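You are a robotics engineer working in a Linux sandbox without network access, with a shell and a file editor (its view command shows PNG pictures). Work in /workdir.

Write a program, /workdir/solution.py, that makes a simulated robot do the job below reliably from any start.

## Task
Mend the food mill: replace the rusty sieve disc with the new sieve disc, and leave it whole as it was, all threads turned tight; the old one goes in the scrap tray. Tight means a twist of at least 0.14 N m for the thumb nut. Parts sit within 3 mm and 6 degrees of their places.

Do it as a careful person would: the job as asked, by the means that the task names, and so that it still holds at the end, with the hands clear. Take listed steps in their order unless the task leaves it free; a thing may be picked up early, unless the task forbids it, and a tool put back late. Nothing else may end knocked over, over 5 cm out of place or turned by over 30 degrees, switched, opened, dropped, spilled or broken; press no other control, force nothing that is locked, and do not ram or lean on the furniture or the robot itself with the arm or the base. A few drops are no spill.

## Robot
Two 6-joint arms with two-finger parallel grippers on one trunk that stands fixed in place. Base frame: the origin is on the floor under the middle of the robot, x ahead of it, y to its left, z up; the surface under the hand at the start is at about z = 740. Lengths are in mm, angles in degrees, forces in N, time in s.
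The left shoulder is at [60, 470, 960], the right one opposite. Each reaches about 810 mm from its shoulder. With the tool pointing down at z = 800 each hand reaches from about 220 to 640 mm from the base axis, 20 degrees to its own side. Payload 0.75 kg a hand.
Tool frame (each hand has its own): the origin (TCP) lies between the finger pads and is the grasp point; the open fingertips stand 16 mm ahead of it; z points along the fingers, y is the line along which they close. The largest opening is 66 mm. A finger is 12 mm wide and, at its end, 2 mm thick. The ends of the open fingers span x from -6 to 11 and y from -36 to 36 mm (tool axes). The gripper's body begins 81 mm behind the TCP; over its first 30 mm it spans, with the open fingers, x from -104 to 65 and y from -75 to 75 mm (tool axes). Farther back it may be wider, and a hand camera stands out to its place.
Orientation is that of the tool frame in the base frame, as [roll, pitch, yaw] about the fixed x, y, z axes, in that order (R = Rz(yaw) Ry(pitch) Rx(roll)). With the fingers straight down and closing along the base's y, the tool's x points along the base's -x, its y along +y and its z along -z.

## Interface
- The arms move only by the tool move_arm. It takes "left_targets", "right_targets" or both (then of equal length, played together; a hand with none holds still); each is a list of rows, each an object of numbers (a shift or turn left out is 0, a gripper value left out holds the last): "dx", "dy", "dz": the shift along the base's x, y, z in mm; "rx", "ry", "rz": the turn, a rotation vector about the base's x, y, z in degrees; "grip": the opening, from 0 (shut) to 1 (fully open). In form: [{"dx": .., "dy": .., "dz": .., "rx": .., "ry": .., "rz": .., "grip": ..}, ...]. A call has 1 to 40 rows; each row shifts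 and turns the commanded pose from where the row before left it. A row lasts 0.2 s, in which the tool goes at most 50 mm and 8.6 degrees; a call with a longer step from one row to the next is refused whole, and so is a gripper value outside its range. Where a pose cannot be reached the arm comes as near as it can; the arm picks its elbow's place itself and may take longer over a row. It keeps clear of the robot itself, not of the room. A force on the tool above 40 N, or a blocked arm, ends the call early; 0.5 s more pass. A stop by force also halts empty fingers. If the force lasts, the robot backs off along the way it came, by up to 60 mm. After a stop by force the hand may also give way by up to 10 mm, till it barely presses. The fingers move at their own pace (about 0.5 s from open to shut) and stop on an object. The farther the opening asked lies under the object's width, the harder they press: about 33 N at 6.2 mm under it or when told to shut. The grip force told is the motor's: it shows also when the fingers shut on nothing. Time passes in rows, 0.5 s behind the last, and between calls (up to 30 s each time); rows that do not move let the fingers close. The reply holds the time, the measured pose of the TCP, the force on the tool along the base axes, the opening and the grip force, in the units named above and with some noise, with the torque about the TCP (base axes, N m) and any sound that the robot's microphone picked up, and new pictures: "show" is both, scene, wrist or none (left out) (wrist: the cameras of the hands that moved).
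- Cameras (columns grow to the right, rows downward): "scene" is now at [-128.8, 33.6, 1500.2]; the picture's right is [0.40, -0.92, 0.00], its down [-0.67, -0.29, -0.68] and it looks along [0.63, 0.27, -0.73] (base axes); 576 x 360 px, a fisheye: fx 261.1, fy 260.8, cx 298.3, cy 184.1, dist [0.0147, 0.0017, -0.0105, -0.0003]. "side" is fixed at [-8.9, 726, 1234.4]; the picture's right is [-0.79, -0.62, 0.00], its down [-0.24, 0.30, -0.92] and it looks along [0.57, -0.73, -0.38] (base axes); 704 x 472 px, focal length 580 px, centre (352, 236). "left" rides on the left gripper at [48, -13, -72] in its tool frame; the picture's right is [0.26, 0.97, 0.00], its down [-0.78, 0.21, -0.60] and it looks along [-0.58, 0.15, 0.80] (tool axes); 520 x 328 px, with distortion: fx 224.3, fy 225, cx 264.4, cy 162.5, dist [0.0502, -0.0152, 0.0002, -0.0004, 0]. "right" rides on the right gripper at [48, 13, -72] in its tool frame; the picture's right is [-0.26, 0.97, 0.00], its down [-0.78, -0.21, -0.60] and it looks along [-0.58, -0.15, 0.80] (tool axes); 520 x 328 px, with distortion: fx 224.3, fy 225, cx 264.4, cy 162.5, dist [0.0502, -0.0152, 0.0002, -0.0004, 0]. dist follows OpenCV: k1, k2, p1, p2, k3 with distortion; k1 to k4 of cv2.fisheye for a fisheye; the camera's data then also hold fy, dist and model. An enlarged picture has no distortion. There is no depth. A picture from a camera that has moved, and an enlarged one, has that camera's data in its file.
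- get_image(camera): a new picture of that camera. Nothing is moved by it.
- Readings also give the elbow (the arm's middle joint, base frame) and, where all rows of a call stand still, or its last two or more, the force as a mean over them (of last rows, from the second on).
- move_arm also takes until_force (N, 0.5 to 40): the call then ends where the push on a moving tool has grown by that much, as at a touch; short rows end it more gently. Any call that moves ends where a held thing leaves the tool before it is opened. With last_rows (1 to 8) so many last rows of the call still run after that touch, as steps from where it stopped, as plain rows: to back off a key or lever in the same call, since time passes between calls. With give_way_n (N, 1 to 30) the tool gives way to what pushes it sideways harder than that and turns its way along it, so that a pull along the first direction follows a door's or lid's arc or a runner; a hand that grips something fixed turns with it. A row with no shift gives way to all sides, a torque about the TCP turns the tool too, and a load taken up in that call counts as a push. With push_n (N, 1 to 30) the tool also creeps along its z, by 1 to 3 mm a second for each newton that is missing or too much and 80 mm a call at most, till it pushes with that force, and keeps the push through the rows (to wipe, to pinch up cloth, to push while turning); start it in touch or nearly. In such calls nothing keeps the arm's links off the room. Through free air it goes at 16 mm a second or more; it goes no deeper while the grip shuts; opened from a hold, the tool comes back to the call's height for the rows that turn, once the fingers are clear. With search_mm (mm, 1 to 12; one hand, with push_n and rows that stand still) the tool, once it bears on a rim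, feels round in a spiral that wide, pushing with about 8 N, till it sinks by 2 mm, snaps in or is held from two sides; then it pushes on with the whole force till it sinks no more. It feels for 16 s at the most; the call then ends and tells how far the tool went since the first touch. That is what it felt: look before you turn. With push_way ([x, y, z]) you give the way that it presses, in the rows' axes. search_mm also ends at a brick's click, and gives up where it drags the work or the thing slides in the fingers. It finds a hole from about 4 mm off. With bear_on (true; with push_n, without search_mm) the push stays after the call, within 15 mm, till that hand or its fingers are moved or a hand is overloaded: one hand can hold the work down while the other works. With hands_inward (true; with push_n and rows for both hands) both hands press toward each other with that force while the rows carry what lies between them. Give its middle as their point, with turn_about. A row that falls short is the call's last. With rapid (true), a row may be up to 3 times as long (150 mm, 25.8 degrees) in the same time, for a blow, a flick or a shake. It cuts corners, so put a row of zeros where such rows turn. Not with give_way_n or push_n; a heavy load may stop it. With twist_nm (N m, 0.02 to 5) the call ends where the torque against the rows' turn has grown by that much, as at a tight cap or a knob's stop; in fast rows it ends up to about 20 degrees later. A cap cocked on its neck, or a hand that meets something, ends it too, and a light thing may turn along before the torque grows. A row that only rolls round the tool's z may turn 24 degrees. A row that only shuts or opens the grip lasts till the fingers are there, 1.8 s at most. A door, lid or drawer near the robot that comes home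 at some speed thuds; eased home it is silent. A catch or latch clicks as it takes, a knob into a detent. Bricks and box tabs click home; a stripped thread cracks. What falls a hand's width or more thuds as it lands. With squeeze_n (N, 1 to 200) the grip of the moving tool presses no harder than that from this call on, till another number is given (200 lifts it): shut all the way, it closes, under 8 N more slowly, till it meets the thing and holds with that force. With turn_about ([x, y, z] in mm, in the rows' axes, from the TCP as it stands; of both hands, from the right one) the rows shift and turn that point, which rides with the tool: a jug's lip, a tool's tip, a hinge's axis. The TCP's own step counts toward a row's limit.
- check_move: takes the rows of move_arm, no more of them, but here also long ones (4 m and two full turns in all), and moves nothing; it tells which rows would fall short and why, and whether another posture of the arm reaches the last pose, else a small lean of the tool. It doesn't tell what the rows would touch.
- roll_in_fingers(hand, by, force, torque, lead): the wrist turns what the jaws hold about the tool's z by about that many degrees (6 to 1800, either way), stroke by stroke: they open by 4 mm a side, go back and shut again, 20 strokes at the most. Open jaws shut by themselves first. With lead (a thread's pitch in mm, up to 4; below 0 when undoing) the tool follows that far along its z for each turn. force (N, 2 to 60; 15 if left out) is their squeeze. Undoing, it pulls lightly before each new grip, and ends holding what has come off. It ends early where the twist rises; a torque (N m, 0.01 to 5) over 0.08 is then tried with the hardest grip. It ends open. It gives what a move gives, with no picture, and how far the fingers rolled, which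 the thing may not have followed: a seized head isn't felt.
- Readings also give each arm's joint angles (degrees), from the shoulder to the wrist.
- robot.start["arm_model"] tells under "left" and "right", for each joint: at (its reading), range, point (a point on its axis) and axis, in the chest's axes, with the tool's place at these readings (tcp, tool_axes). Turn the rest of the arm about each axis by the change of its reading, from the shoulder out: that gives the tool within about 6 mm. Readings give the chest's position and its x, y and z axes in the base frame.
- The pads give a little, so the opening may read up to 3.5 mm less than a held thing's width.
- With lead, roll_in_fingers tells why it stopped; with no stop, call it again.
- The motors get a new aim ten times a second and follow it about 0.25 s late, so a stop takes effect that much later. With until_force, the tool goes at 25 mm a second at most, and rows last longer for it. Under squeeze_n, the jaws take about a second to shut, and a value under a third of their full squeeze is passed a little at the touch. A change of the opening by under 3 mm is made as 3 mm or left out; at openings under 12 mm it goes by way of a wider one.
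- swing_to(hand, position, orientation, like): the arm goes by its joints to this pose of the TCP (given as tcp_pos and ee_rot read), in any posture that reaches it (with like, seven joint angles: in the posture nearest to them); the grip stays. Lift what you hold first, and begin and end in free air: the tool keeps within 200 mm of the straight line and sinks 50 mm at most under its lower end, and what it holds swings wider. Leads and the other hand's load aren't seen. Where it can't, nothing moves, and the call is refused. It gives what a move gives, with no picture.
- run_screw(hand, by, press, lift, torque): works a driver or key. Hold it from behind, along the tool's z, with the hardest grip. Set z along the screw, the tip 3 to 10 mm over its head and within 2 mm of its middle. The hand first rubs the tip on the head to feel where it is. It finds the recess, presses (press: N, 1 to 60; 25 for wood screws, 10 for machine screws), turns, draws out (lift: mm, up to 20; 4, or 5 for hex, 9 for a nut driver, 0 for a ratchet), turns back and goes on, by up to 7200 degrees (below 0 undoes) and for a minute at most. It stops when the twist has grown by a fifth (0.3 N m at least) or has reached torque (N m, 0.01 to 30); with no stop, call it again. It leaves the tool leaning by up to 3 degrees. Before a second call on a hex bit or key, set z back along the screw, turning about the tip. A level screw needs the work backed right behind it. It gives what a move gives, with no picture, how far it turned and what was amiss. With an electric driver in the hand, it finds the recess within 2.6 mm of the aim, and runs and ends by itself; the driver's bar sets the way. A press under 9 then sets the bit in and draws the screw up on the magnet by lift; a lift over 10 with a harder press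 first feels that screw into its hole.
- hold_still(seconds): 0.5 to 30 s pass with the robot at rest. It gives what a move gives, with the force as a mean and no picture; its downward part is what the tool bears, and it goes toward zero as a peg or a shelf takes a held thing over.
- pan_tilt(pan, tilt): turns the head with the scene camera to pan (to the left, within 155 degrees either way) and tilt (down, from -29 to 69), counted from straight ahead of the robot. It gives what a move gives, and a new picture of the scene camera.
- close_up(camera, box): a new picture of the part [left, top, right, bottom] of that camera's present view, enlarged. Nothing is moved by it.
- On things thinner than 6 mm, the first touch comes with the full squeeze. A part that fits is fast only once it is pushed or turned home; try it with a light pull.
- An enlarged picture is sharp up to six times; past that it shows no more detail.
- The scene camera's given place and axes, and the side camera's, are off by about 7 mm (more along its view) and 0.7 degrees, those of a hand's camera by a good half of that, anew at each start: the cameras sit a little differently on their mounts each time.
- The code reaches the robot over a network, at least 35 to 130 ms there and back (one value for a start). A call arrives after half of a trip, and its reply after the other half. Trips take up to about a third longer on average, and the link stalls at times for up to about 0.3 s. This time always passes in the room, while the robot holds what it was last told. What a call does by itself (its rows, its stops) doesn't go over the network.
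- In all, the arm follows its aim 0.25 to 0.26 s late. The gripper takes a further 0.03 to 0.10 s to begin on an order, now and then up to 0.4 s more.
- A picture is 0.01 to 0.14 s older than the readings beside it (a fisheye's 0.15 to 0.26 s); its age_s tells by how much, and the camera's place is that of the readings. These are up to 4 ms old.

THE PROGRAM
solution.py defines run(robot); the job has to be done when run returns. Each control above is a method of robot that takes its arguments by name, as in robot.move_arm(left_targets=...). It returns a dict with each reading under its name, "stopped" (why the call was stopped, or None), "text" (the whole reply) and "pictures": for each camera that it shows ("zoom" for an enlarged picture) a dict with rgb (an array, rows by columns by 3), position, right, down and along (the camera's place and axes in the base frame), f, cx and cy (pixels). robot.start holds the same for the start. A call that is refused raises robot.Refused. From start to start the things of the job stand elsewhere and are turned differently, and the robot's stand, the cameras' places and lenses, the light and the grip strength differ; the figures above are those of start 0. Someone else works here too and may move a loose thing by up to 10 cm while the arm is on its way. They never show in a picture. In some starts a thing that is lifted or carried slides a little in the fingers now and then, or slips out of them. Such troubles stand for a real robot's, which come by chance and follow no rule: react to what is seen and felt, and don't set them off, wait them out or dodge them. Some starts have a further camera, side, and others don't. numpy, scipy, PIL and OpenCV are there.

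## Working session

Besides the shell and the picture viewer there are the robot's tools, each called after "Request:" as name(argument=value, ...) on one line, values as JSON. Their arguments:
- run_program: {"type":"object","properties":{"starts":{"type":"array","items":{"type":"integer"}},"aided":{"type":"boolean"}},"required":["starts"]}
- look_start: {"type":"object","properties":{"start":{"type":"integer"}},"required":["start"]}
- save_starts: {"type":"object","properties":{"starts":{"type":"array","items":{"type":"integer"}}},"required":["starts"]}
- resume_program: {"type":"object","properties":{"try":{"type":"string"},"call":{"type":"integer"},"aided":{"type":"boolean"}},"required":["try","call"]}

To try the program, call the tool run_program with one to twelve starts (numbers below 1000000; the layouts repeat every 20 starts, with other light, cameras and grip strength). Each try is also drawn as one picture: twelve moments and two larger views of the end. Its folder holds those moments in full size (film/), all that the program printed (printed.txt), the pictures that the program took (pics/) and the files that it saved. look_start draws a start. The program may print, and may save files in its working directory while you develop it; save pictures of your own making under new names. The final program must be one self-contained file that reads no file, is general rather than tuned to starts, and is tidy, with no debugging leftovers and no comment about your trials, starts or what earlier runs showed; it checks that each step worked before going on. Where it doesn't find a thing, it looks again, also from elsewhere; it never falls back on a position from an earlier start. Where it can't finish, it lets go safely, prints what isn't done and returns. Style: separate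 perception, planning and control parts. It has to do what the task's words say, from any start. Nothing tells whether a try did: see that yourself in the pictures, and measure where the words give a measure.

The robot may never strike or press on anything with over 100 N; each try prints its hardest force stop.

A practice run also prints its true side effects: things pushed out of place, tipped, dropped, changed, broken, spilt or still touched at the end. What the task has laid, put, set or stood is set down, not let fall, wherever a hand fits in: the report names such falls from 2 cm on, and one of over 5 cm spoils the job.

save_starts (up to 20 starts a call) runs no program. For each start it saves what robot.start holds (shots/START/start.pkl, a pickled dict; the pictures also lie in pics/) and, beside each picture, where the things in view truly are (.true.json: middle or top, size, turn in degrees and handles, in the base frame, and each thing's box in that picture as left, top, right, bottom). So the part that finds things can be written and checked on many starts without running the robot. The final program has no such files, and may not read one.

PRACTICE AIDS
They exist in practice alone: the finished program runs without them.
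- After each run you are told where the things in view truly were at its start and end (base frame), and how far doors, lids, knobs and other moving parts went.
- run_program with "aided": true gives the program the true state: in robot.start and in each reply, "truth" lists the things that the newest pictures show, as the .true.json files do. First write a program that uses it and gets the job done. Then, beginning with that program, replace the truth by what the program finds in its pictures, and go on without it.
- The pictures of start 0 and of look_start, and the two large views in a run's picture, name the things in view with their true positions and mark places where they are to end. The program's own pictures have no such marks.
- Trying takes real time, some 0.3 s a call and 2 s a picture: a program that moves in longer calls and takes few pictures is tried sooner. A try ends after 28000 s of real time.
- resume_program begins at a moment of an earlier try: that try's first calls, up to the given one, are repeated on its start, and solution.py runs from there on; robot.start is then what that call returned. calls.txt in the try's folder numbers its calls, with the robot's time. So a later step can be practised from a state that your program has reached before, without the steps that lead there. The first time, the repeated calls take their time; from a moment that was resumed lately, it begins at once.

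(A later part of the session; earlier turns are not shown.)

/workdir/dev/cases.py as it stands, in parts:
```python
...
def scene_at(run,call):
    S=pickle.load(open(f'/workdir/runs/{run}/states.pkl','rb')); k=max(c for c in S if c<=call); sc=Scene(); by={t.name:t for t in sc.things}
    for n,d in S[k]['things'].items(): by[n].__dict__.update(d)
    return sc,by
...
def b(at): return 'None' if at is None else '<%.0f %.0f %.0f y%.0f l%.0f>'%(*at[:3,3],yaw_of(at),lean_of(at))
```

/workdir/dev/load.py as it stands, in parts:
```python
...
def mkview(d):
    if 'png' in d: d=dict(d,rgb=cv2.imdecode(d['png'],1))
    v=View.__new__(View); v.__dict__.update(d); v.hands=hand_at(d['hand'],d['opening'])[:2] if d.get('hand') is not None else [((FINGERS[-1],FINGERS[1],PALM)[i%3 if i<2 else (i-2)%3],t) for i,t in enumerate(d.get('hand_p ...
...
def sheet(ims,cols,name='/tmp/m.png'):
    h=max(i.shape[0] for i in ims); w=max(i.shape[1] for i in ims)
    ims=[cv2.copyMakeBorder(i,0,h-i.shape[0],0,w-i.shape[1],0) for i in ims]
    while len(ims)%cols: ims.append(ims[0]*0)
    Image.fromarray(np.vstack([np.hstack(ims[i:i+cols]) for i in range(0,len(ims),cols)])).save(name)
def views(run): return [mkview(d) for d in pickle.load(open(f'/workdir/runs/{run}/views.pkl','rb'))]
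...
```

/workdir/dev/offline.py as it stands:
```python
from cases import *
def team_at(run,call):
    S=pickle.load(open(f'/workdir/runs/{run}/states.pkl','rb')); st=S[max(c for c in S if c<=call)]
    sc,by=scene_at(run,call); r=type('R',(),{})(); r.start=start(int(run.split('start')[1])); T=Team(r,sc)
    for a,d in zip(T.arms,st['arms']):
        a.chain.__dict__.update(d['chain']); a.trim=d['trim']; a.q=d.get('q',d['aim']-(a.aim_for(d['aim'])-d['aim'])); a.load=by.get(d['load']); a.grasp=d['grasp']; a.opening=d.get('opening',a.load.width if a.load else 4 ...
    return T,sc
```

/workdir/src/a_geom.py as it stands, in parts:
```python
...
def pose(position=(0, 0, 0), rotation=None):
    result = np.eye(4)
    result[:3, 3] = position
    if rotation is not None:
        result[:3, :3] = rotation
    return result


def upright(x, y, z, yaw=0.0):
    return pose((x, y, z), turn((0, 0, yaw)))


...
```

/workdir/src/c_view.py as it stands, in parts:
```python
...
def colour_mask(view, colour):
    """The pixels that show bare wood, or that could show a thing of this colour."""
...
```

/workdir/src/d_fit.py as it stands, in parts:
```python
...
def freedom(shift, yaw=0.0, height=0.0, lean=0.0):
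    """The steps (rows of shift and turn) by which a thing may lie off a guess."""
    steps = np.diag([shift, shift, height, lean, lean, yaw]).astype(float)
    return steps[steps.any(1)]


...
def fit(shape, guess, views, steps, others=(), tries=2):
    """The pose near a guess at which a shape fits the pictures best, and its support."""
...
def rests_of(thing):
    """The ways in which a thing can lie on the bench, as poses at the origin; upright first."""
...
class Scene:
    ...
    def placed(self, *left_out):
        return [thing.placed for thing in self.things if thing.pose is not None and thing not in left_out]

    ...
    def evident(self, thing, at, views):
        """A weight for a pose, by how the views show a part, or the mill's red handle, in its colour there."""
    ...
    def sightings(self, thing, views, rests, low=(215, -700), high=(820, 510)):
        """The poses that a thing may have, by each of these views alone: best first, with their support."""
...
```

```bash
cd /workdir; for s in 46 51; do grep -n -E "CHECKPOINT|FOUND|STOP|SHORT|SOUND|!!" runs/040_start$s/log.txt | cut -c1-200 | sed -e 's/  */ /g' | head -60; done
```

```text
1: 0 CHECKPOINT next: find the things 1s 151MB
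23: 68 CHECKPOINT next: take off the thumb nut 187s 257MB
147: 181 CHECKPOINT next: take off the crank 301s 257MB
179: 203 CHECKPOINT next: take off the bridge 319s 257MB
211: 229 CHECKPOINT next: take off the paddle 341s 257MB
243: 258 CHECKPOINT next: put the rusty disc in the scrap tray 365s 257MB
275: 289 CHECKPOINT next: put the rusty disc in the scrap tray 395s 257MB
306: 312 CHECKPOINT next: put on the new disc 412s 257MB
338: 336 CHECKPOINT next: put on the new disc 435s 257MB
370: 365 CHECKPOINT next: put on the new disc 456s 257MB
402: 389 CHECKPOINT next: put on the new disc 475s 257MB
434: 420 CHECKPOINT next: put on the new disc 494s 257MB
466: 443 CHECKPOINT next: put on the new disc 508s 257MB
482: 457 STOP move_arm stopped in row 8 (right hand): the held thing left the tool; the commanded pose is now the measured one
483: 457 !! lift Dropped [the new disc is not where it was]
484: 457 !! pick Dropped [the new disc is not where it was]
485: 457 !! take Dropped [the new disc is not where it was]
486: 457 !! install Dropped [the new disc is not where it was]
487: 457 CHECKPOINT next: find the new disc 516s 257MB
499: 470 FOUND new disc <501.3 5.8 739.6 y17.3 l0.0> mid [501.34 5.77 752.73] astray False in_mill False T: bowl [354, -103, 821] y-61.0 t0; disc [503, 9, 753] y-124.0 t0; rusty [428, 193, 757] y1
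500: 470 CHECKPOINT next: put on the new disc 531s 257MB
532: 497 CHECKPOINT next: put on the new disc 551s 257MB
564: 523 CHECKPOINT next: put on the new disc 567s 257MB
596: 546 CHECKPOINT next: put on the new disc 582s 257MB
628: 575 CHECKPOINT next: put on the new disc 599s 257MB
660: 600 CHECKPOINT next: put on the new disc 615s 257MB
692: 624 CHECKPOINT next: put on the new disc 631s 257MB
724: 647 CHECKPOINT next: put on the new disc 646s 257MB
740: 658 STOP move_arm stopped in row 8 (right hand): the held thing left the tool; the commanded pose is now the measured one
741: 658 !! lift Dropped [the new disc is not where it was]
742: 658 !! pick Dropped [the new disc is not where it was]
743: 658 !! take Dropped [the new disc is not where it was]
744: 658 !! install Dropped [the new disc is not where it was]
745: 658 CHECKPOINT next: find the new disc 653s 257MB
757: 671 FOUND new disc <497.9 3.0 739.4 y17.2 l0.0> mid [497.89 3.04 752.52] astray False in_mill False T: bowl [354, -103, 821] y-61.0 t0; disc [500, 6, 753] y-110.0 t0; rusty [428, 193, 757] y1
758: 671 CHECKPOINT next: put on the new disc 668s 257MB
790: 701 CHECKPOINT next: put on the new disc 690s 257MB
822: 729 CHECKPOINT next: put on the new disc 707s 257MB
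854: 753 CHECKPOINT next: put on the new disc 723s 257MB
886: 782 CHECKPOINT next: put on the new disc 740s 257MB
918: 807 CHECKPOINT next: put on the new disc 757s 257MB
950: 829 CHECKPOINT next: put on the new disc 771s 257MB
982: 851 CHECKPOINT next: put on the new disc 786s 257MB
1014: 876 CHECKPOINT next: put on the new disc 802s 257MB
1046: 897 CHECKPOINT next: put on the new disc 817s 257MB
1078: 920 CHECKPOINT next: put on the new disc 832s 257MB
1094: 934 STOP move_arm stopped in row 6 (right hand): the held thing left the tool; the commanded pose is now the measured one
1095: 934 !! lift Dropped [the new disc is not where it was]
1096: 934 !! pick Dropped [the new disc is not where it was]
1097: 934 !! take Dropped [the new disc is not where it was]
1098: 934 !! install Dropped [the new disc is not where it was]
1099: 934 CHECKPOINT next: find the new disc 839s 257MB
1111: 947 FOUND new disc <498.8 1.1 739.1 y16.8 l0.0> mid [498.84 1.09 752.24] astray False in_mill False T: bowl [354, -103, 821] y-61.0 t0; disc [500, 5, 753] y-110.0 t0; rusty [428, 193, 757] y
1112: 947 CHECKPOINT next: put on the new disc 854s 257MB
1144: 974 CHECKPOINT next: put on the new disc 872s 257MB
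1176: 996 CHECKPOINT next: put on the new disc 887s 257MB
1208:1019 CHECKPOINT next: put on the new disc 901s 257MB
1240:1044 CHECKPOINT next: put on the new disc 916s 257MB
1272:1066 CHECKPOINT next: put on the new disc 929s 257MB
1304:1088 CHECKPOINT next: put on the new disc 944s 257MB
1: 0 CHECKPOINT next: find the things 0s 152MB
23: 68 CHECKPOINT next: take off the thumb nut 175s 257MB
157: 203 CHECKPOINT next: take off the crank 291s 257MB
189: 225 CHECKPOINT next: take off the bridge 310s 257MB
221: 251 CHECKPOINT next: take off the paddle 331s 257MB
253: 278 CHECKPOINT next: put the rusty disc in the scrap tray 355s 257MB
285: 309 CHECKPOINT next: put the rusty disc in the scrap tray 382s 257MB
316: 335 CHECKPOINT next: put on the new disc 401s 257MB
348: 357 CHECKPOINT next: put on the new disc 420s 257MB
404: 424 CHECKPOINT next: put on the paddle 472s 257MB
545: 560 CHECKPOINT next: put on the bridge 566s 257MB
602: 623 CHECKPOINT next: put on the crank 612s 257MB
667: 686 CHECKPOINT next: put on the thumb nut 659s 257MB
676: 688 !! locate Lost [the thumb nut is not where it was]
677: 688 !! pick Lost [the thumb nut is not where it was]
678: 688 !! take Lost [the thumb nut is not where it was]
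679: 688 !! install Lost [the thumb nut is not where it was]
680: 688 CHECKPOINT next: find the thumb nut 662s 257MB
691: 698 FOUND thumb nut <351.2 -305.7 738.9 y-93.3 l0.0> mid [ 351.16 -305.69 746.75] astray False in_mill False T: bowl [353, -79, 821] y-42.0 t0; nut [355, -303, 748] y77.0 t0
692: 698 CHECKPOINT next: put on the thumb nut 686s 257MB
755: 749 CHECKPOINT next: turn the thumb nut tight 728s 257MB
783: 776 STOP move_arm stopped in row 5 (right hand): the torque grew by the amount asked; the commanded pose is now the measured one
830: 825 STOP move_arm stopped in row 5 (right hand): the torque grew by the amount asked; the commanded pose is now the measured one
928: 923 CHECKPOINT next: check the mill 940s 257MB
939: 928 CHECKPOINT next: end 949s 257MB
```

```bash
cd /workdir; sed -n 306,500p runs/040_start46/log.txt | grep -v -E "settle|refit|locate|SEATS|feel_grip|grip\(" | cut -c1-190 | sed -e 's/  */ /g' | head -90
```

```text
 312 CHECKPOINT next: put on the new disc 412s 257MB
 312 install(new disc)
 312 uncover(new disc)
 312 = uncover False 
 312 take(new disc, function)
 312 pick(right, new disc, <0.6 -3.4 24.4 y-80.0 l154.0>)
 324 lift(right) -> None F[ 0.5 -0.6 -3.1]
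 324 = take right T: bowl [354, -103, 821] y-61.0 t0; disc [320, -451, 783] y-147.0 t1; rusty [428, 193, 757] y129.0 t0
 324 lay_aside(right, [300. 0. 740.], function)
 324 put_down(right, <378.0 20.0 740.0 y-77.0 l0.0>)
 334 lower(right, <373.8 18.4 780.8 y-157.1 l153.7>) -> -1.10 F[ 0.1 0. -1. ]
 336 withdraw(right, new disc) -> None F[ 0.7 -0.1 -0.6]
 336 = lay_aside None T: bowl [354, -103, 821] y-61.0 t0
 336 = install None T: bowl [354, -103, 821] y-61.0 t0; disc [381, 26, 753] y136.0 t0; rusty [428, 193, 757] y129.0 t0
 336 CHECKPOINT next: put on the new disc 435s 257MB
 336 install(new disc)
 336 uncover(new disc)
 336 = uncover False 
 336 take(new disc, function)
 336 pick(left, new disc, <-3.4 0.6 24.4 y170.0 l154.0>)
 355 lift(left) -> None F[-1.4 -0.1 -2.1]
 355 = take left T: bowl [354, -103, 821] y-61.0 t0; disc [381, 27, 795] y136.0 t0; rusty [428, 193, 757] y129.0 t0
 355 lay_aside(left, [300. 0. 740.], function)
 355 put_down(left, <398.0 20.0 740.0 y-43.4 l0.0>)
 363 lower(left, <395.6 23.5 765.0 y126.4 l152.4>) -> -0.92 F[0. 1. 0.2]
 365 withdraw(left, new disc) -> None F[ 0.6 -2.5 -0.6]
 365 = lay_aside None T: bowl [354, -103, 821] y-61.0 t0
 365 = install None T: bowl [354, -103, 821] y-61.0 t0; disc [401, 22, 753] y169.0 t0; rusty [428, 193, 757] y129.0 t0
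 365 CHECKPOINT next: put on the new disc 456s 257MB
 365 install(new disc)
 365 uncover(new disc)
 365 = uncover False 
 365 take(new disc, function)
 365 pick(right, new disc, <-3.0 -1.7 24.4 y-150.0 l154.0>)
 380 lift(right) -> None F[-2.7 -5.3 -0.7]
 380 = take right T: bowl [354, -103, 821] y-61.0 t0; disc [400, 23, 797] y169.0 t0; rusty [428, 193, 757] y129.0 t0
 380 lay_aside(right, [300. 0. 740.], function)
 380 put_down(right, <498.0 0.0 740.0 y17.9 l0.0>)
 387 lower(right, <495.2 -2.9 764.7 y-132.0 l151.1>) -> -1.74 F[-2.3 -3.5 -1.3]
 389 withdraw(right, new disc) -> None F[ 3.6 4.5 -0.1]
 389 = lay_aside None T: bowl [354, -103, 821] y-61.0 t0
 389 = install None T: bowl [354, -103, 821] y-61.0 t0; disc [502, 7, 753] y-129.0 t0; rusty [428, 193, 757] y129.0 t0
 389 CHECKPOINT next: put on the new disc 475s 257MB
 389 install(new disc)
 389 uncover(new disc)
 389 = uncover False 
 389 take(new disc, function)
 389 pick(right, new disc, <-3.0 -1.7 24.4 y-150.0 l154.0>)
 411 lift(right) -> None F[-1.1 -1.2 -2.1]
 411 = take right T: bowl [354, -103, 821] y-61.0 t0; disc [500, 8, 797] y-128.0 t0; rusty [428, 193, 757] y129.0 t0
 411 lay_aside(right, [300. 0. 740.], function)
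 411 put_down(right, <498.0 0.0 740.0 y17.0 l0.0>)
 418 lower(right, <494.6 -3.4 764.9 y-133.0 l151.6>) -> -1.41 F[ 2.5 1.9 -1. ]
 420 withdraw(right, new disc) -> None F[-1.6 -0.6 0.4]
 420 = lay_aside None T: bowl [354, -103, 821] y-61.0 t0
 420 = install None T: bowl [354, -103, 821] y-61.0 t0; disc [501, 7, 753] y-129.0 t0; rusty [428, 193, 757] y129.0 t0
 420 CHECKPOINT next: put on the new disc 494s 257MB
 420 install(new disc)
 420 uncover(new disc)
 420 = uncover False 
 420 take(new disc, function)
 420 pick(right, new disc, <-3.0 -1.7 24.4 y-150.0 l154.0>)
 434 lift(right) -> None F[-0.2 -1.4 -1.4]
 434 = take right T: bowl [354, -103, 821] y-61.0 t0; disc [501, 8, 796] y-129.0 t0; rusty [428, 193, 757] y129.0 t0
 434 lay_aside(right, [300. 0. 740.], function)
 434 put_down(right, <498.0 0.0 740.0 y17.1 l0.0>)
 441 lower(right, <494.8 -3.2 764.3 y-132.8 l151.6>) -> -0.20 F[-1.6 -1. -0.7]
 443 withdraw(right, new disc) -> None F[-0.3 -0.9 -1.9]
 443 = lay_aside None T: bowl [354, -103, 821] y-61.0 t0
 443 = install None T: bowl [354, -103, 821] y-61.0 t0; disc [501, 6, 753] y-128.0 t0; rusty [428, 193, 757] y129.0 t0
 443 CHECKPOINT next: put on the new disc 508s 257MB
 443 install(new disc)
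 443 uncover(new disc)
 443 = uncover False 
 443 take(new disc, function)
 443 pick(right, new disc, <-3.0 -1.7 24.4 y-150.0 l154.0>)
 457 STOP move_arm stopped in row 8 (right hand): the held thing left the tool; the commanded pose is now the measured one
 457 !! lift Dropped [the new disc is not where it was]
 457 !! pick Dropped [the new disc is not where it was]
 457 !! take Dropped [the new disc is not where it was]
 457 !! install Dropped [the new disc is not where it was]
 457 CHECKPOINT next: find the new disc 516s 257MB
 457 recover(new disc)
 457 clear_hands()
 461 find(new disc)
 466 sightings(new disc, [V93,V94,V95], [<0.0 0.0 0.0 y0.0 l0.0>,<0.0 0.0 27.9 y93.8 l151.6>,<0.0 0.0 26.3 y180.0 l180.0>]) -> [[<521.7 4.9 740.0 y0.0 l0.0>,0.56],[<500.9 5.5 766.3 y180
 466 inspect(new disc)
 470 sightings(new disc, [V96,V97], [<0.0 0.0 0.0 y0.0 l0.0>,<0.0 0.0 27.9 y93.8 l151.6>,<0.0 0.0 26.3 y180.0 l180.0>], [433.58 -83.18 651.9 ], [609.78 93.02 828.1 ]) -> [[<501.1 5
 470 identify(new disc, [V96,V97]) -> [<501.3 5.8 739.6 y0.0 l0.0>,0.57] 
 470 = inspect [V96,V97] 
```

```bash
cd /workdir; sed -n 1014,1060p runs/040_start52/log.txt | cut -c1-200 | sed -e 's/  */ /g'; sed -n 886,1014p runs/040_start52/log.txt | grep -E "measure\(|creep|STOP" | cut -c1-170 | sed -e 's/  */ /g'
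```

```text
 972 CHECKPOINT next: check the mill 1024s 257MB
 972 SEATS {'new disc': [0.6, -1.6, 0.3, 0.0], 'paddle': [1.3, 0.2, 0.4, 0.5], 'bridge': [0.5, -1.1, 0.5, 0.3], 'crank': [1.9, -2.8, 1.7, -1.4], 'thumb nut': [0.1, -0.1, 0.0, 0.0]}
 972 check()
 972 inspect(food mill, [40,55,70])
 976 sightings(food mill, [V200,V201], [<0.0 0.0 0.0 y0.0 l0.0>], [ 352.86 -196.82 705. ], [ 422.86 -126.82 775. ]) -> [[<387.7 -162.1 740.0 y-78.4 l0.0>,0.73],[<387.6 -161.4 740.0 y-78.9 l
 976 identify(food mill, [V200,V201]) -> [<387.7 -161.7 740.0 y-78.8 l0.0>,0.66] 
 976 = inspect [V200,V201] 
 976 fit_on_spindle(crank, [V200,V201]) -> [<388.0 -161.5 864.7 y-47.4 l2.4>,0.72] 
 976 swing_crank(-5.40)
 978 grip(right, 66.00) -> 65.90 F[1.7 1.7 0.9]
 979 settle(right, <430.7 -200.6 903.0 y137.9 l180.0>) -> 0.80 [ 0.37 -0.31 -0.68 0.33 0.04 -0.01]
 980 grip(right, 21.60, 3) -> 21.20 F[ 1.4 -0.2 0. ]
 981 grip(right, 35.60) -> 35.30 F[ 0.8 1. -0.4]
 982 inspect(food mill, [40,55,70])
 986 sightings(food mill, [V202,V203], [<0.0 0.0 0.0 y0.0 l0.0>], [ 352.65 -196.72 705. ], [ 422.65 -126.72 775. ]) -> [[<387.6 -162.3 740.0 y-78.5 l0.0>,0.74],[<387.6 -162.3 740.0 y101.5 l
 986 identify(food mill, [V202,V203]) -> [<387.5 -162.0 740.0 y-78.9 l0.0>,0.68] 
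 986 = inspect [V202,V203] 
 986 fit_on_spindle(crank, [V202,V203]) -> [<387.8 -161.8 864.5 y-43.2 l2.5>,0.76] 
 986 refit(bridge, [V202,V203], arr) -> True s0.59 d[-0.39 -0.89 0.2 -0.43 -1.03 -0.41] <387.4 -162.4 831.1 y-79.0 l0.7>
 986 refit(crank, [V202,V203], arr) -> True s0.76 d[-0.03 0.04 0.18 0.27 0.46 0.01] <387.8 -161.8 864.7 y-43.2 l3.0>
 986 refit(thumb nut, [V202,V203], arr) -> True s0.58 d[ 0.02 -0.13 -0.84 -0.37 -0.61 -0.26] <387.7 -162.1 885.1 y-158.9 l0.7>
 986 CHECKPOINT next: turn the thumb nut tight 1043s 257MB
 986 SEATS {'new disc': [0.6, -1.6, 0.3, 0.0], 'paddle': [1.3, 0.2, 0.4, 0.5], 'bridge': [0.4, -0.9, 0.7, -0.1], 'crank': [0.3, -0.3, 3.0, -1.0], 'thumb nut': [0.2, -0.9, 0.7, 0.0]}
 986 tighten()
 986 screw_on()
 986 approach(200)
 988 refit(food mill, [V204], arr) -> True s0.63 d[0.36 0.33 0. 0. 0. 0.02] <387.9 -161.7 740.0 y-78.9 l0.0>
 988 refit(thumb nut, [V204], arr) -> True s0.59 d[ 0.09 -0.05 1.56 0. 0. 0. ] <388.0 -161.7 886.6 y-158.9 l0.0>
 988 measure(8) -> 0.64 T: bowl [388, -124, 821] y-80.0 t0; crank [413, -190, 883] y-44.0 t3; nut [393, -170, 894] y62.0 t0
 989 grip(right, 41.90) -> 42.20 F[0.3 1.6 0.1]
 990 settle(right, <388.0 -161.7 921.1 y20.0 l180.0>) -> 0.75 [ 0.73 -0.17 1.51 -0.44 -0.15 0.05]
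 991 settle(right, <388.0 -161.7 906.1 y20.0 l180.0>) -> 0.75 [-0.43 -0.61 1.38 -0.29 -0.1 0.3 ]
 992 refit(food mill, [V205], arr) -> True s0.68 d[-0.13 0. 0. 0. 0. -0.15] <387.8 -161.7 740.0 y-79.0 l0.0>
 992 refit(thumb nut, [V205], arr) -> True s0.54 d[ 0.07 0.05 -0.58 0. 0. 0. ] <387.8 -161.6 886.1 y-159.0 l0.0>
 992 measure() -> 0.06 T: bowl [388, -124, 821] y-80.0 t0; crank [413, -190, 883] y-44.0 t3; nut [393, -170, 894] y62.0 t0
 994 settle(right, <387.8 -161.6 905.6 y20.0 l180.0>) -> 0.67 [ 0.25 -0.02 -0.46 -0.03 -0.38 -0.13]
 995 grip(right, 0, 30) -> 27.90 F[-2.8 -1.8 0.5]
 996 press(right, 12.00) -> None F[ 0.6 1. 11.6]
 996 creep(-110)
 997 turn_to(188.14, 6) -> True az190.5 F[ 4.8 2.2 15.5] Tz0.49
 998 turn_to(188.53, 6) -> True az190.3 F[ 3.1 2.7 16.3] Tz0.40
 998 = creep True 
1000 grip(right, 41.90) -> 41.40 F[3.1 2.5 0.2]
1001 refit(food mill, [V206], arr) -> True s0.67 d[ 0.01 -0.37 0. 0. 0. -0.05] <387.8 -162.0 740.0 y-79.1 l0.0>
1001 refit(thumb nut, [V206], arr) -> True s0.59 d[0.05 0.03 0.04 0. 0. 0. ] <387.8 -162.0 886.1 y-159.1 l0.0>
1001 measure() -> 0.10 T: bowl [388, -124, 821] y-80.0 t0; crank [413, -190, 883] y-44.0 t3; nut [392, -170, 894] y62.0 t0
1002 CHECKPOINT next: check the mill 1055s 257MB
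 850 measure(8) -> 6.40 T: bowl [388, -122, 821] y-79.0 t0; crank [414, -189, 883] y-45.0 t4; nut [394, -169, 900] y81.0 t0
 855 measure() -> 6.42 T: bowl [388, -122, 821] y-79.0 t0; crank [414, -189, 883] y-45.0 t4; nut [394, -169, 900] y81.0 t0
 864 measure() -> 5.20 T: bowl [389, -123, 821] y-79.0 t0; crank [414, -189, 883] y-45.0 t4; nut [394, -169, 899] y131.0 t0
 874 measure() -> 4.27 T: bowl [389, -123, 821] y-79.0 t0; crank [414, -189, 883] y-45.0 t4; nut [394, -169, 898] y179.0 t0
 886 measure() -> 3.61 T: bowl [389, -123, 821] y-79.0 t0; crank [414, -189, 883] y-45.0 t4; nut [394, -169, 897] y-128.0 t0
 898 measure() -> 2.75 T: bowl [389, -123, 821] y-79.0 t0; crank [414, -189, 883] y-45.0 t4; nut [394, -169, 897] y-78.0 t0
 907 measure() -> 1.76 T: bowl [389, -123, 821] y-79.0 t0; crank [414, -190, 883] y-45.0 t4; nut [394, -169, 896] y-28.0 t0
 918 measure() -> 1.09 T: bowl [388, -123, 821] y-80.0 t0; crank [413, -190, 883] y-46.0 t4; nut [393, -170, 895] y22.0 t0
 922 creep(-110)
 949 = creep False 
 953 measure() -> 0.29 T: bowl [388, -124, 821] y-80.0 t0; crank [412, -191, 883] y-47.0 t3; nut [393, -170, 894] y78.0 t0
 960 creep(-110)
 968 = creep True 
 971 measure() -> -0.07 T: bowl [388, -124, 821] y-80.0 t0; crank [412, -191, 883] y-48.0 t3; nut [393, -170, 894] y62.0 t0
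```

```bash
cd /workdir; sed -n 1,40p runs/040_start52/log.txt | cut -c1-230 | sed -e 's/  */ /g'; grep -n -E "T: bowl" runs/040_start52/log.txt | sed -e 's/  */ /g' | sed -E 's/^([0-9]+): ?([0-9]+) (=? ?[a-z_A-Z]+).*T: (bowl[^;]*).*/\2 \3 \4/' | uniq -f 3 | head -30
```

```text
 0 CHECKPOINT next: find the things 0s 152MB
 0 survey()
 6 sightings(food mill, [V1,V2,V3], [<0.0 0.0 0.0 y0.0 l0.0>]) -> [[<351.1 -134.0 740.0 y-76.7 l0.0>,0.45],[<351.3 -134.4 740.0 y-76.3 l0.0>,0.41],[<380.9 169.3 740.0 y95.7 l0.0>,0.16],[<380.6 167.5 740.0 y56.2 l0.0>,0.14],[<
 6 sightings(leaflet, [V1,V2,V3], [<0.0 0.0 0.0 y0.0 l0.0>]) -> [[<667.2 -170.1 740.0 y-88.8 l0.0>,0.91],[<667.6 -178.5 740.0 y-88.9 l0.0>,0.88],[<669.9 -297.7 740.0 y-88.8 l0.0>,0.49],[<775.2 -171.6 740.0 y86.9 l0.0>,0.43],[
 6 sightings(scrap tray, [V1,V2,V3], [<0.0 0.0 0.0 y0.0 l0.0>]) -> [[<428.3 197.9 740.0 y89.9 l0.0>,0.50],[<428.8 197.8 740.0 y89.8 l0.0>,0.48],[<370.7 -339.8 740.0 y4.9 l0.0>,0.18],[<364.6 -385.6 740.0 y72.6 l0.0>,0.13],[<39
 6 sightings(new disc, [V1,V2,V3], [<0.0 0.0 0.0 y0.0 l0.0>]) -> [[<409.0 -372.0 740.0 y-0.1 l0.0>,0.55],[<405.0 183.1 740.0 y-0.0 l0.0>,0.14],[<472.6 170.3 740.0 y-0.0 l0.0>,0.13],[<403.8 177.7 740.0 y0.0 l0.0>,0.13],[<471.7
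 6 calibrate()
 56 calibrated 24 0.11380100997694148 [-0. -0.07 0.21 3.34 -0.52 -1.15 0. -0. 0.52 0.13 -0.05 1.29 -0.58 7.22 0.22 0.02 -0.01] [-2.26 -0.29 -0.25 4.41 2.28 -3.54 -9. 7.28 -0.6 -0.3 0.35 3.31 1.85 3.
 56 inspect(food mill, [40,55,70])
 60 sightings(food mill, [V28,V29], [<0.0 0.0 0.0 y0.0 l0.0>], [ 316.09 -168.96 705. ], [386.09 -98.96 775. ]) -> [[<344.1 -126.3 740.0 y-74.9 l0.0>,0.58],[<343.9 -125.8 740.0 y-75.0 l0.0>,0.58],[<343.9 -125.9 740.0 y-1
 60 identify(food mill, [V28,V29]) -> [<344.0 -126.0 740.0 y-152.1 l0.0>,0.56] 
 60 = inspect [V28,V29] 
 60 fit_on_spindle(crank, [V28,V29]) -> [<344.3 -126.1 864.3 y-115.3 l2.2>,0.65] 
 60 fit_on_spindle(paddle, [V28,V29]) -> [<344.0 -125.9 776.8 y165.0 l0.2>,0.65] 
 60 inspect(new disc, [40,55,70])
 64 sightings(new disc, [V30,V31], [<0.0 0.0 0.0 y0.0 l0.0>,<0.0 0.0 27.9 y93.8 l151.6>,<0.0 0.0 26.3 y180.0 l180.0>], [ 320.94 -460.09 651.9 ], [ 497.14 -283.89 828.1 ]) -> [[<406.2 -361.7 740.0 y-0.0 l0.0>,0.73],[<406.
 64 identify(new disc, [V30,V31]) -> [<406.3 -361.4 739.0 y-0.0 l0.0>,0.73] 
 64 = inspect [V30,V31] 
 64 inspect(scrap tray, [40,55,70])
 68 sightings(scrap tray, [V32,V33], [<0.0 0.0 0.0 y0.0 l0.0>], [393.35 162.92 705. ], [463.35 232.92 775. ]) -> [[<414.0 203.2 740.0 y0.9 l0.0>,0.78],[<413.4 204.8 740.0 y1.0 l0.0>,0.64],[<430.5 197.0 740.0 y23.8 l0.0>,
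 68 identify(scrap tray, [V32,V33]) -> [<413.7 203.2 740.0 y1.0 l0.0>,0.53] 
 68 = inspect [V32,V33] 
 68 CHECKPOINT next: take off the thumb nut 184s 257MB
 68 SEATS {'rusty disc': [0.0, 0.0, 0.0, 0.0], 'paddle': [0.1, -0.2, 0.2, -0.0], 'bridge': [0.0, 0.0, 0.0, 0.0], 'crank': [0.3, -0.7, 2.2, 0.0], 'thumb nut': [0.0, 0.0, 0.0, 0.0]}
 68 remove(thumb nut)
 68 unscrew()
 68 approach(-100)
 70 refit(food mill, [V34], arr) -> True s0.64 d[0.04 0.36 0. 0. 0. 0.75] <344.0 -125.7 740.0 y-151.3 l0.0>
 70 refit(thumb nut, [V34], arr) -> True s0.60 d[0.06 0.03 0.17 0. 0. 0. ] <344.1 -125.7 886.2 y-151.3 l0.0>
 70 measure(8) -> 0.17 T: bowl [342, -88, 821] y-76.0 t0; crank [337, -159, 883] y-116.0 t3; nut [349, -134, 894] y-76.0 t0
 71 grip(right, 41.90) -> 42.00 F[ 1.3 1. -0.5]
 72 settle(right, <344.1 -125.7 920.7 y80.0 l180.0>) -> 0.26 [-0.11 0.08 -0.32 -0.18 0.19 -0.01]
 73 settle(right, <344.1 -125.7 905.7 y80.0 l180.0>) -> 0.33 [-0.02 -0.03 0.66 0.13 -0.08 -0.01]
 74 refit(food mill, [V35], arr) -> True s0.71 d[-0.03 -0.23 0. 0. 0. -0.03] <344.0 -125.9 740.0 y-151.4 l0.0>
 74 refit(thumb nut, [V35], arr) -> True s0.54 d[-0.01 0.09 -0.25 0. 0. 0. ] <344.0 -125.8 885.9 y-151.4 l0.0>
 74 measure() -> -0.09 T: bowl [342, -88, 821] y-76.0 t0; crank [337, -159, 883] y-116.0 t3; nut [349, -134, 894] y-76.0 t0
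 74 settle(right, <344.0 -125.8 905.4 y80.0 l180.0>) -> 0.46 [-0.11 -0.2 0.41 0.13 -0.08 -0.01]
 75 grip(right, 0, 30) -> 28.80 F[-1.5 0.1 0.7]
 76 press(right, 12.00) -> None F[ 2.5 3.3 15.5]
 77 turn_to(-60, 4) -> True az-60.3 F[ 1.4 1.1 10.6] Tz-0.03
70 measure bowl [342, -88, 821] y-76.0 t0
127 measure bowl [342, -89, 821] y-77.0 t0
189 = take bowl [342, -89, 821] y-77.0 t0
242 = take bowl [341, -90, 821] y-77.0 t0
313 = lay_aside bowl [354, -61, 816] y-74.0 t27
314 = scrap bowl [361, -115, 821] y-76.0 t0
325 FOUND bowl [361, -115, 821] y-76.0 t0
343 = take bowl [361, -115, 821] y-76.0 t0
388 = lay_aside bowl [374, -77, 816] y-74.0 t27
400 FOUND bowl [386, -122, 821] y-78.0 t0
422 = take bowl [386, -122, 821] y-78.0 t0
507 FOUND bowl [388, -122, 821] y-79.0 t0
507 = take bowl [388, -122, 821] y-79.0 t0
666 FOUND bowl [388, -122, 821] y-79.0 t0
679 = take bowl [388, -122, 821] y-79.0 t0
850 measure bowl [388, -122, 821] y-79.0 t0
864 measure bowl [389, -123, 821] y-79.0 t0
918 measure bowl [388, -123, 821] y-80.0 t0
953 measure bowl [388, -124, 821] y-80.0 t0
```

View /workdir/runs/040_start52/film.png

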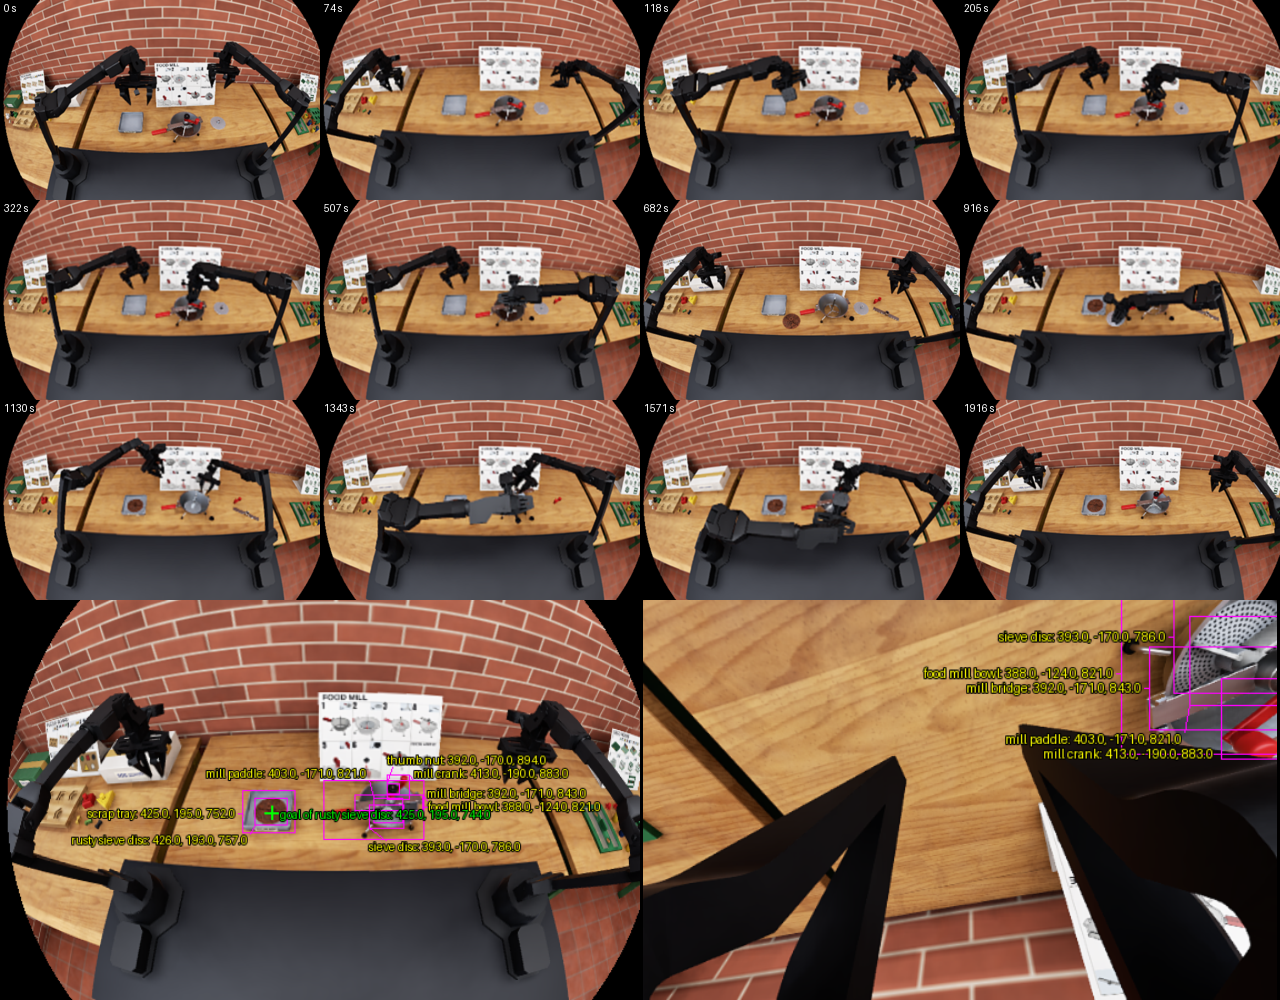

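```bash
cd /workdir/dev; cat > t_yaw.py <<'E'
from offline import *
import sys
run='040_start52'
V=pickle.load(open(f'/workdir/runs/{run}/views.pkl','rb')); views=[mkview(V[i]) for i in (28,29)]
sc,by=scene_at(run,68)
for p in sc.parts:
    if p.in_mill: p.in_mill=False; p.pose=None
sc.bowl.pose=upright(351.1,-134,740,-76.7)
t=sc.bowl; o=t.pose[:3,3]
S=sc.sightings(t,views,rests_of(t),o-35,o+35)
for at,s in S[:8]:
    a,su=fit(t.shape,at,views,freedom(3,3,0),sc.placed(t)); print(b(at),round(s,2),b(a),round(su,2),round(sc.evident(t,a,views),2))
a,su=fit(*t.placed,views,freedom(8,5),sc.placed(t)); print(b(a),round(su,2),round(sc.evident(t,a,views),2))
sheet([v.rgb for v in views]+[np.dstack([colour_mask(v,'red')*255]*3).astype(np.uint8) for v in views],2)
E
python t_yaw.py
```

```text
<344 -126 740 y-136 l0> 0.62 <344 -126 740 y-136 l0> 0.54 0.14
<344 -126 740 y-75 l0> 0.58 <344 -126 740 y-75 l0> 0.56 1.0
<344 -126 740 y-75 l0> 0.58 <344 -126 740 y-75 l0> 0.56 1.0
<344 -126 740 y-152 l0> 0.54 <344 -126 740 y-152 l0> 0.56 1.0
<344 -126 740 y105 l0> 0.46 <344 -126 740 y105 l0> 0.54 0.7
<344 -126 740 y125 l0> 0.43 <344 -126 740 y126 l0> 0.52 0.79
<344 -126 740 y105 l0> 0.39 <344 -126 740 y105 l0> 0.54 0.7
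<344 -126 740 y68 l0> 0.38 <344 -126 740 y68 l0> 0.52 0.75
<344 -126 740 y-75 l0> 0.56 1.0
```

View /tmp/m.png

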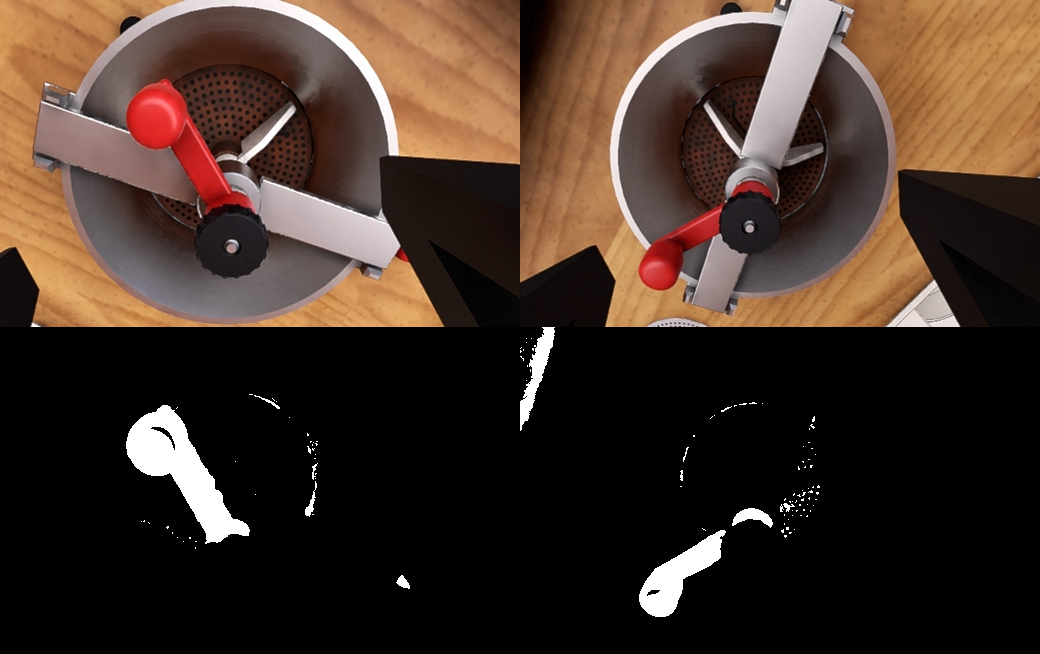

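```bash
cd /workdir; for s in 50 41 44 45 47 51 46; do echo == $s; grep -E "swing_crank\(|fit_on_spindle\((crank|paddle)|= install.*paddle" runs/040_start$s/log.txt | cut -c1-170 | sed -e 's/  */ /g'; grep SEATS runs/040_start$s/log.txt | tail -1 | cut -c1-220; done; grep -n "= install" runs/040_start50/log.txt | cut -c1-200
```

```text
== 50
 60 fit_on_spindle(crank, [V28,V29]) -> [<381.2 -121.1 865.1 y-168.7 l2.1>,0.67] 
 60 fit_on_spindle(paddle, [V28,V29]) -> [<380.9 -121.0 777.0 y-128.7 l0.3>,0.65] 
 514 = install None T: bowl [418, -95, 821] y-129.0 t0; paddle [379, -138, 821] y-127.0 t0
 849 fit_on_spindle(crank, [V147,V148]) -> [<379.0 -128.2 864.4 y-170.3 l2.4>,0.74] 
 849  SEATS {'new disc': [0.7, -1.2, 0.5, 0.0], 'paddle': [1.3, 0.0, 0.7, 0.7], 'bridge': [1.3, -1.0, 0.2, -0.1], 'crank': [0.7, -0.4, 2.9, 1.4], 'thumb nut': [0.2, -0.9, 1.1, 0.0]}
== 41
 60 fit_on_spindle(crank, [V28,V29]) -> [<363.0 -41.9 865.4 y-162.2 l2.7>,0.60] 
 60 fit_on_spindle(paddle, [V28,V29]) -> [<362.8 -42.1 777.1 y-122.0 l0.5>,0.59] 
 469 = install None T: bowl [380, 4, 821] y-122.0 t0; paddle [347, -44, 821] y-120.0 t0
 830 fit_on_spindle(crank, [V143,V144]) -> [<359.8 -53.7 865.3 y-166.0 l2.6>,0.63] 
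 830  SEATS {'new disc': [0.6, -1.1, 0.7, 0.0], 'paddle': [1.2, 0.5, 0.9, -0.1], 'bridge': [1.1, -1.1, 0.2, -0.1], 'crank': [0.4, 0.7, 3.4, 1.9], 'thumb nut': [0.3, -0.8, 1.6, 0.0]}
== 44
 60 fit_on_spindle(crank, [V28,V29]) -> [<363.1 -30.0 865.4 y-103.2 l2.3>,0.63] 
 60 fit_on_spindle(paddle, [V28,V29]) -> [<363.1 -30.1 777.0 y-63.2 l0.2>,0.67] 
 459 = install None T: bowl [365, -1, 821] y-65.0 t0; paddle [386, -55, 821] y-65.0 t0
 739 fit_on_spindle(crank, [V145,V146]) -> [<360.9 -35.3 865.5 y-104.2 l2.5>,0.65] 
 739  SEATS {'new disc': [0.6, -1.3, 0.6, 0.0], 'paddle': [1.2, -0.2, 0.4, 0.6], 'bridge': [0.5, -0.5, 0.8, -0.0], 'crank': [0.5, 0.8, 3.1, 0.7], 'thumb nut': [0.2, -0.3, 1.9, 0.0]}
== 45
 60 fit_on_spindle(crank, [V28,V29]) -> [<437.1 -95.8 865.3 y-122.4 l2.5>,0.62] 
 60 fit_on_spindle(paddle, [V28,V29]) -> [<436.8 -96.0 776.7 y-82.3 l0.1>,0.61] 
 457 = install None T: bowl [438, -58, 821] y-84.0 t0; paddle [441, -116, 821] y-84.0 t0
 793 fit_on_spindle(crank, [V146,V147]) -> [<433.9 -101.0 865.8 y-124.6 l2.5>,0.60] 
 793  SEATS {'new disc': [0.9, -1.2, 0.6, 0.0], 'paddle': [1.5, 0.1, 0.6, -0.7], 'bridge': [0.9, -0.9, 0.7, 0.3], 'crank': [0.4, 1.4, 3.6, -0.7], 'thumb nut': [0.2, -0.7, 1.4, 0.0]}
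== 47
 60 fit_on_spindle(crank, [V28,V29]) -> [<356.7 -127.4 864.9 y-141.6 l2.4>,0.68] 
 60 fit_on_spindle(paddle, [V28,V29]) -> [<356.5 -127.4 776.8 y-101.4 l0.2>,0.72] 
 509 = install None T: bowl [380, -93, 821] y-103.0 t0; paddle [363, -148, 821] y-102.0 t0
 824 fit_on_spindle(crank, [V152,V153]) -> [<353.3 -131.2 864.6 y-140.8 l2.7>,0.67] 
 824  SEATS {'new disc': [0.5, -1.4, 0.7, 0.0], 'paddle': [0.4, -0.6, 0.1, -0.8], 'bridge': [1.7, -1.3, 0.5, 0.1], 'crank': [0.6, -0.3, 3.3, 1.6], 'thumb nut': [0.1, -0.6, 1.1, 0.0]}
== 51
 60 fit_on_spindle(crank, [V28,V29]) -> [<382.8 -112.7 864.3 y-81.0 l2.3>,0.55] 
 60 fit_on_spindle(paddle, [V28,V29]) -> [<382.9 -113.2 776.6 y-41.5 l0.4>,0.56] 
 560 = install None T: bowl [353, -79, 821] y-42.0 t0; paddle [393, -121, 821] y-43.0 t0
 928 fit_on_spindle(crank, [V179,V180]) -> [<380.6 -121.4 865.1 y-84.1 l2.2>,0.59] 
 928  SEATS {'new disc': [0.3, -0.9, 0.5, 0.0], 'paddle': [1.9, 0.3, 1.1, 0.2], 'bridge': [0.4, -0.4, 0.2, 0.1], 'crank': [0.1, 0.3, 3.0, 1.2], 'thumb nut': [0.1, -1.0, 0.7, 0.0]}
== 46
 60 fit_on_spindle(crank, [V28,V29]) -> [<370.4 -146.9 864.9 y-101.1 l2.6>,0.65] 
 60 fit_on_spindle(paddle, [V28,V29]) -> [<370.4 -147.1 776.0 y-61.0 l0.2>,0.74] 
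1298 = install None T: bowl [354, -103, 821] y-61.0 t0; paddle [379, -156, 821] y-62.0 t0
1594 fit_on_spindle(crank, [V293,V294]) -> [<369.4 -150.8 864.7 y-103.2 l2.5>,0.68] 
1594  SEATS {'new disc': [0.9, -2.0, 0.8, 0.0], 'paddle': [1.5, -0.6, 0.5, -0.5], 'bridge': [0.2, -1.6, 0.8, 0.0], 'crank': [0.6, -0.3, 3.0, -0.7], 'thumb nut': [0.3, -1.7, 0.7, 0.0]}
337: 358  = install None  T: bowl [418, -96, 821] y-129.0 t0; disc [308, 58, 753] y-59.0 t0; rusty [528, 194, 757] y-136.0 t0
406: 450  = install None  T: bowl [418, -96, 821] y-129.0 t0; disc [386, -129, 786] y-45.0 t0; rusty [528, 194, 757] y-136.0 t0
464: 514  = install None  T: bowl [418, -95, 821] y-129.0 t0; paddle [379, -138, 821] y-127.0 t0
529: 580  = install None  T: bowl [418, -95, 821] y-129.0 t0; bridge [387, -128, 843] y-129.0 t0
593: 645  = install None  T: bowl [418, -95, 821] y-129.0 t0; crank [358, -134, 883] y-169.0 t3
648: 690  = install None  T: bowl [418, -96, 821] y-129.0 t0; nut [385, -129, 900] y6.0 t0
```

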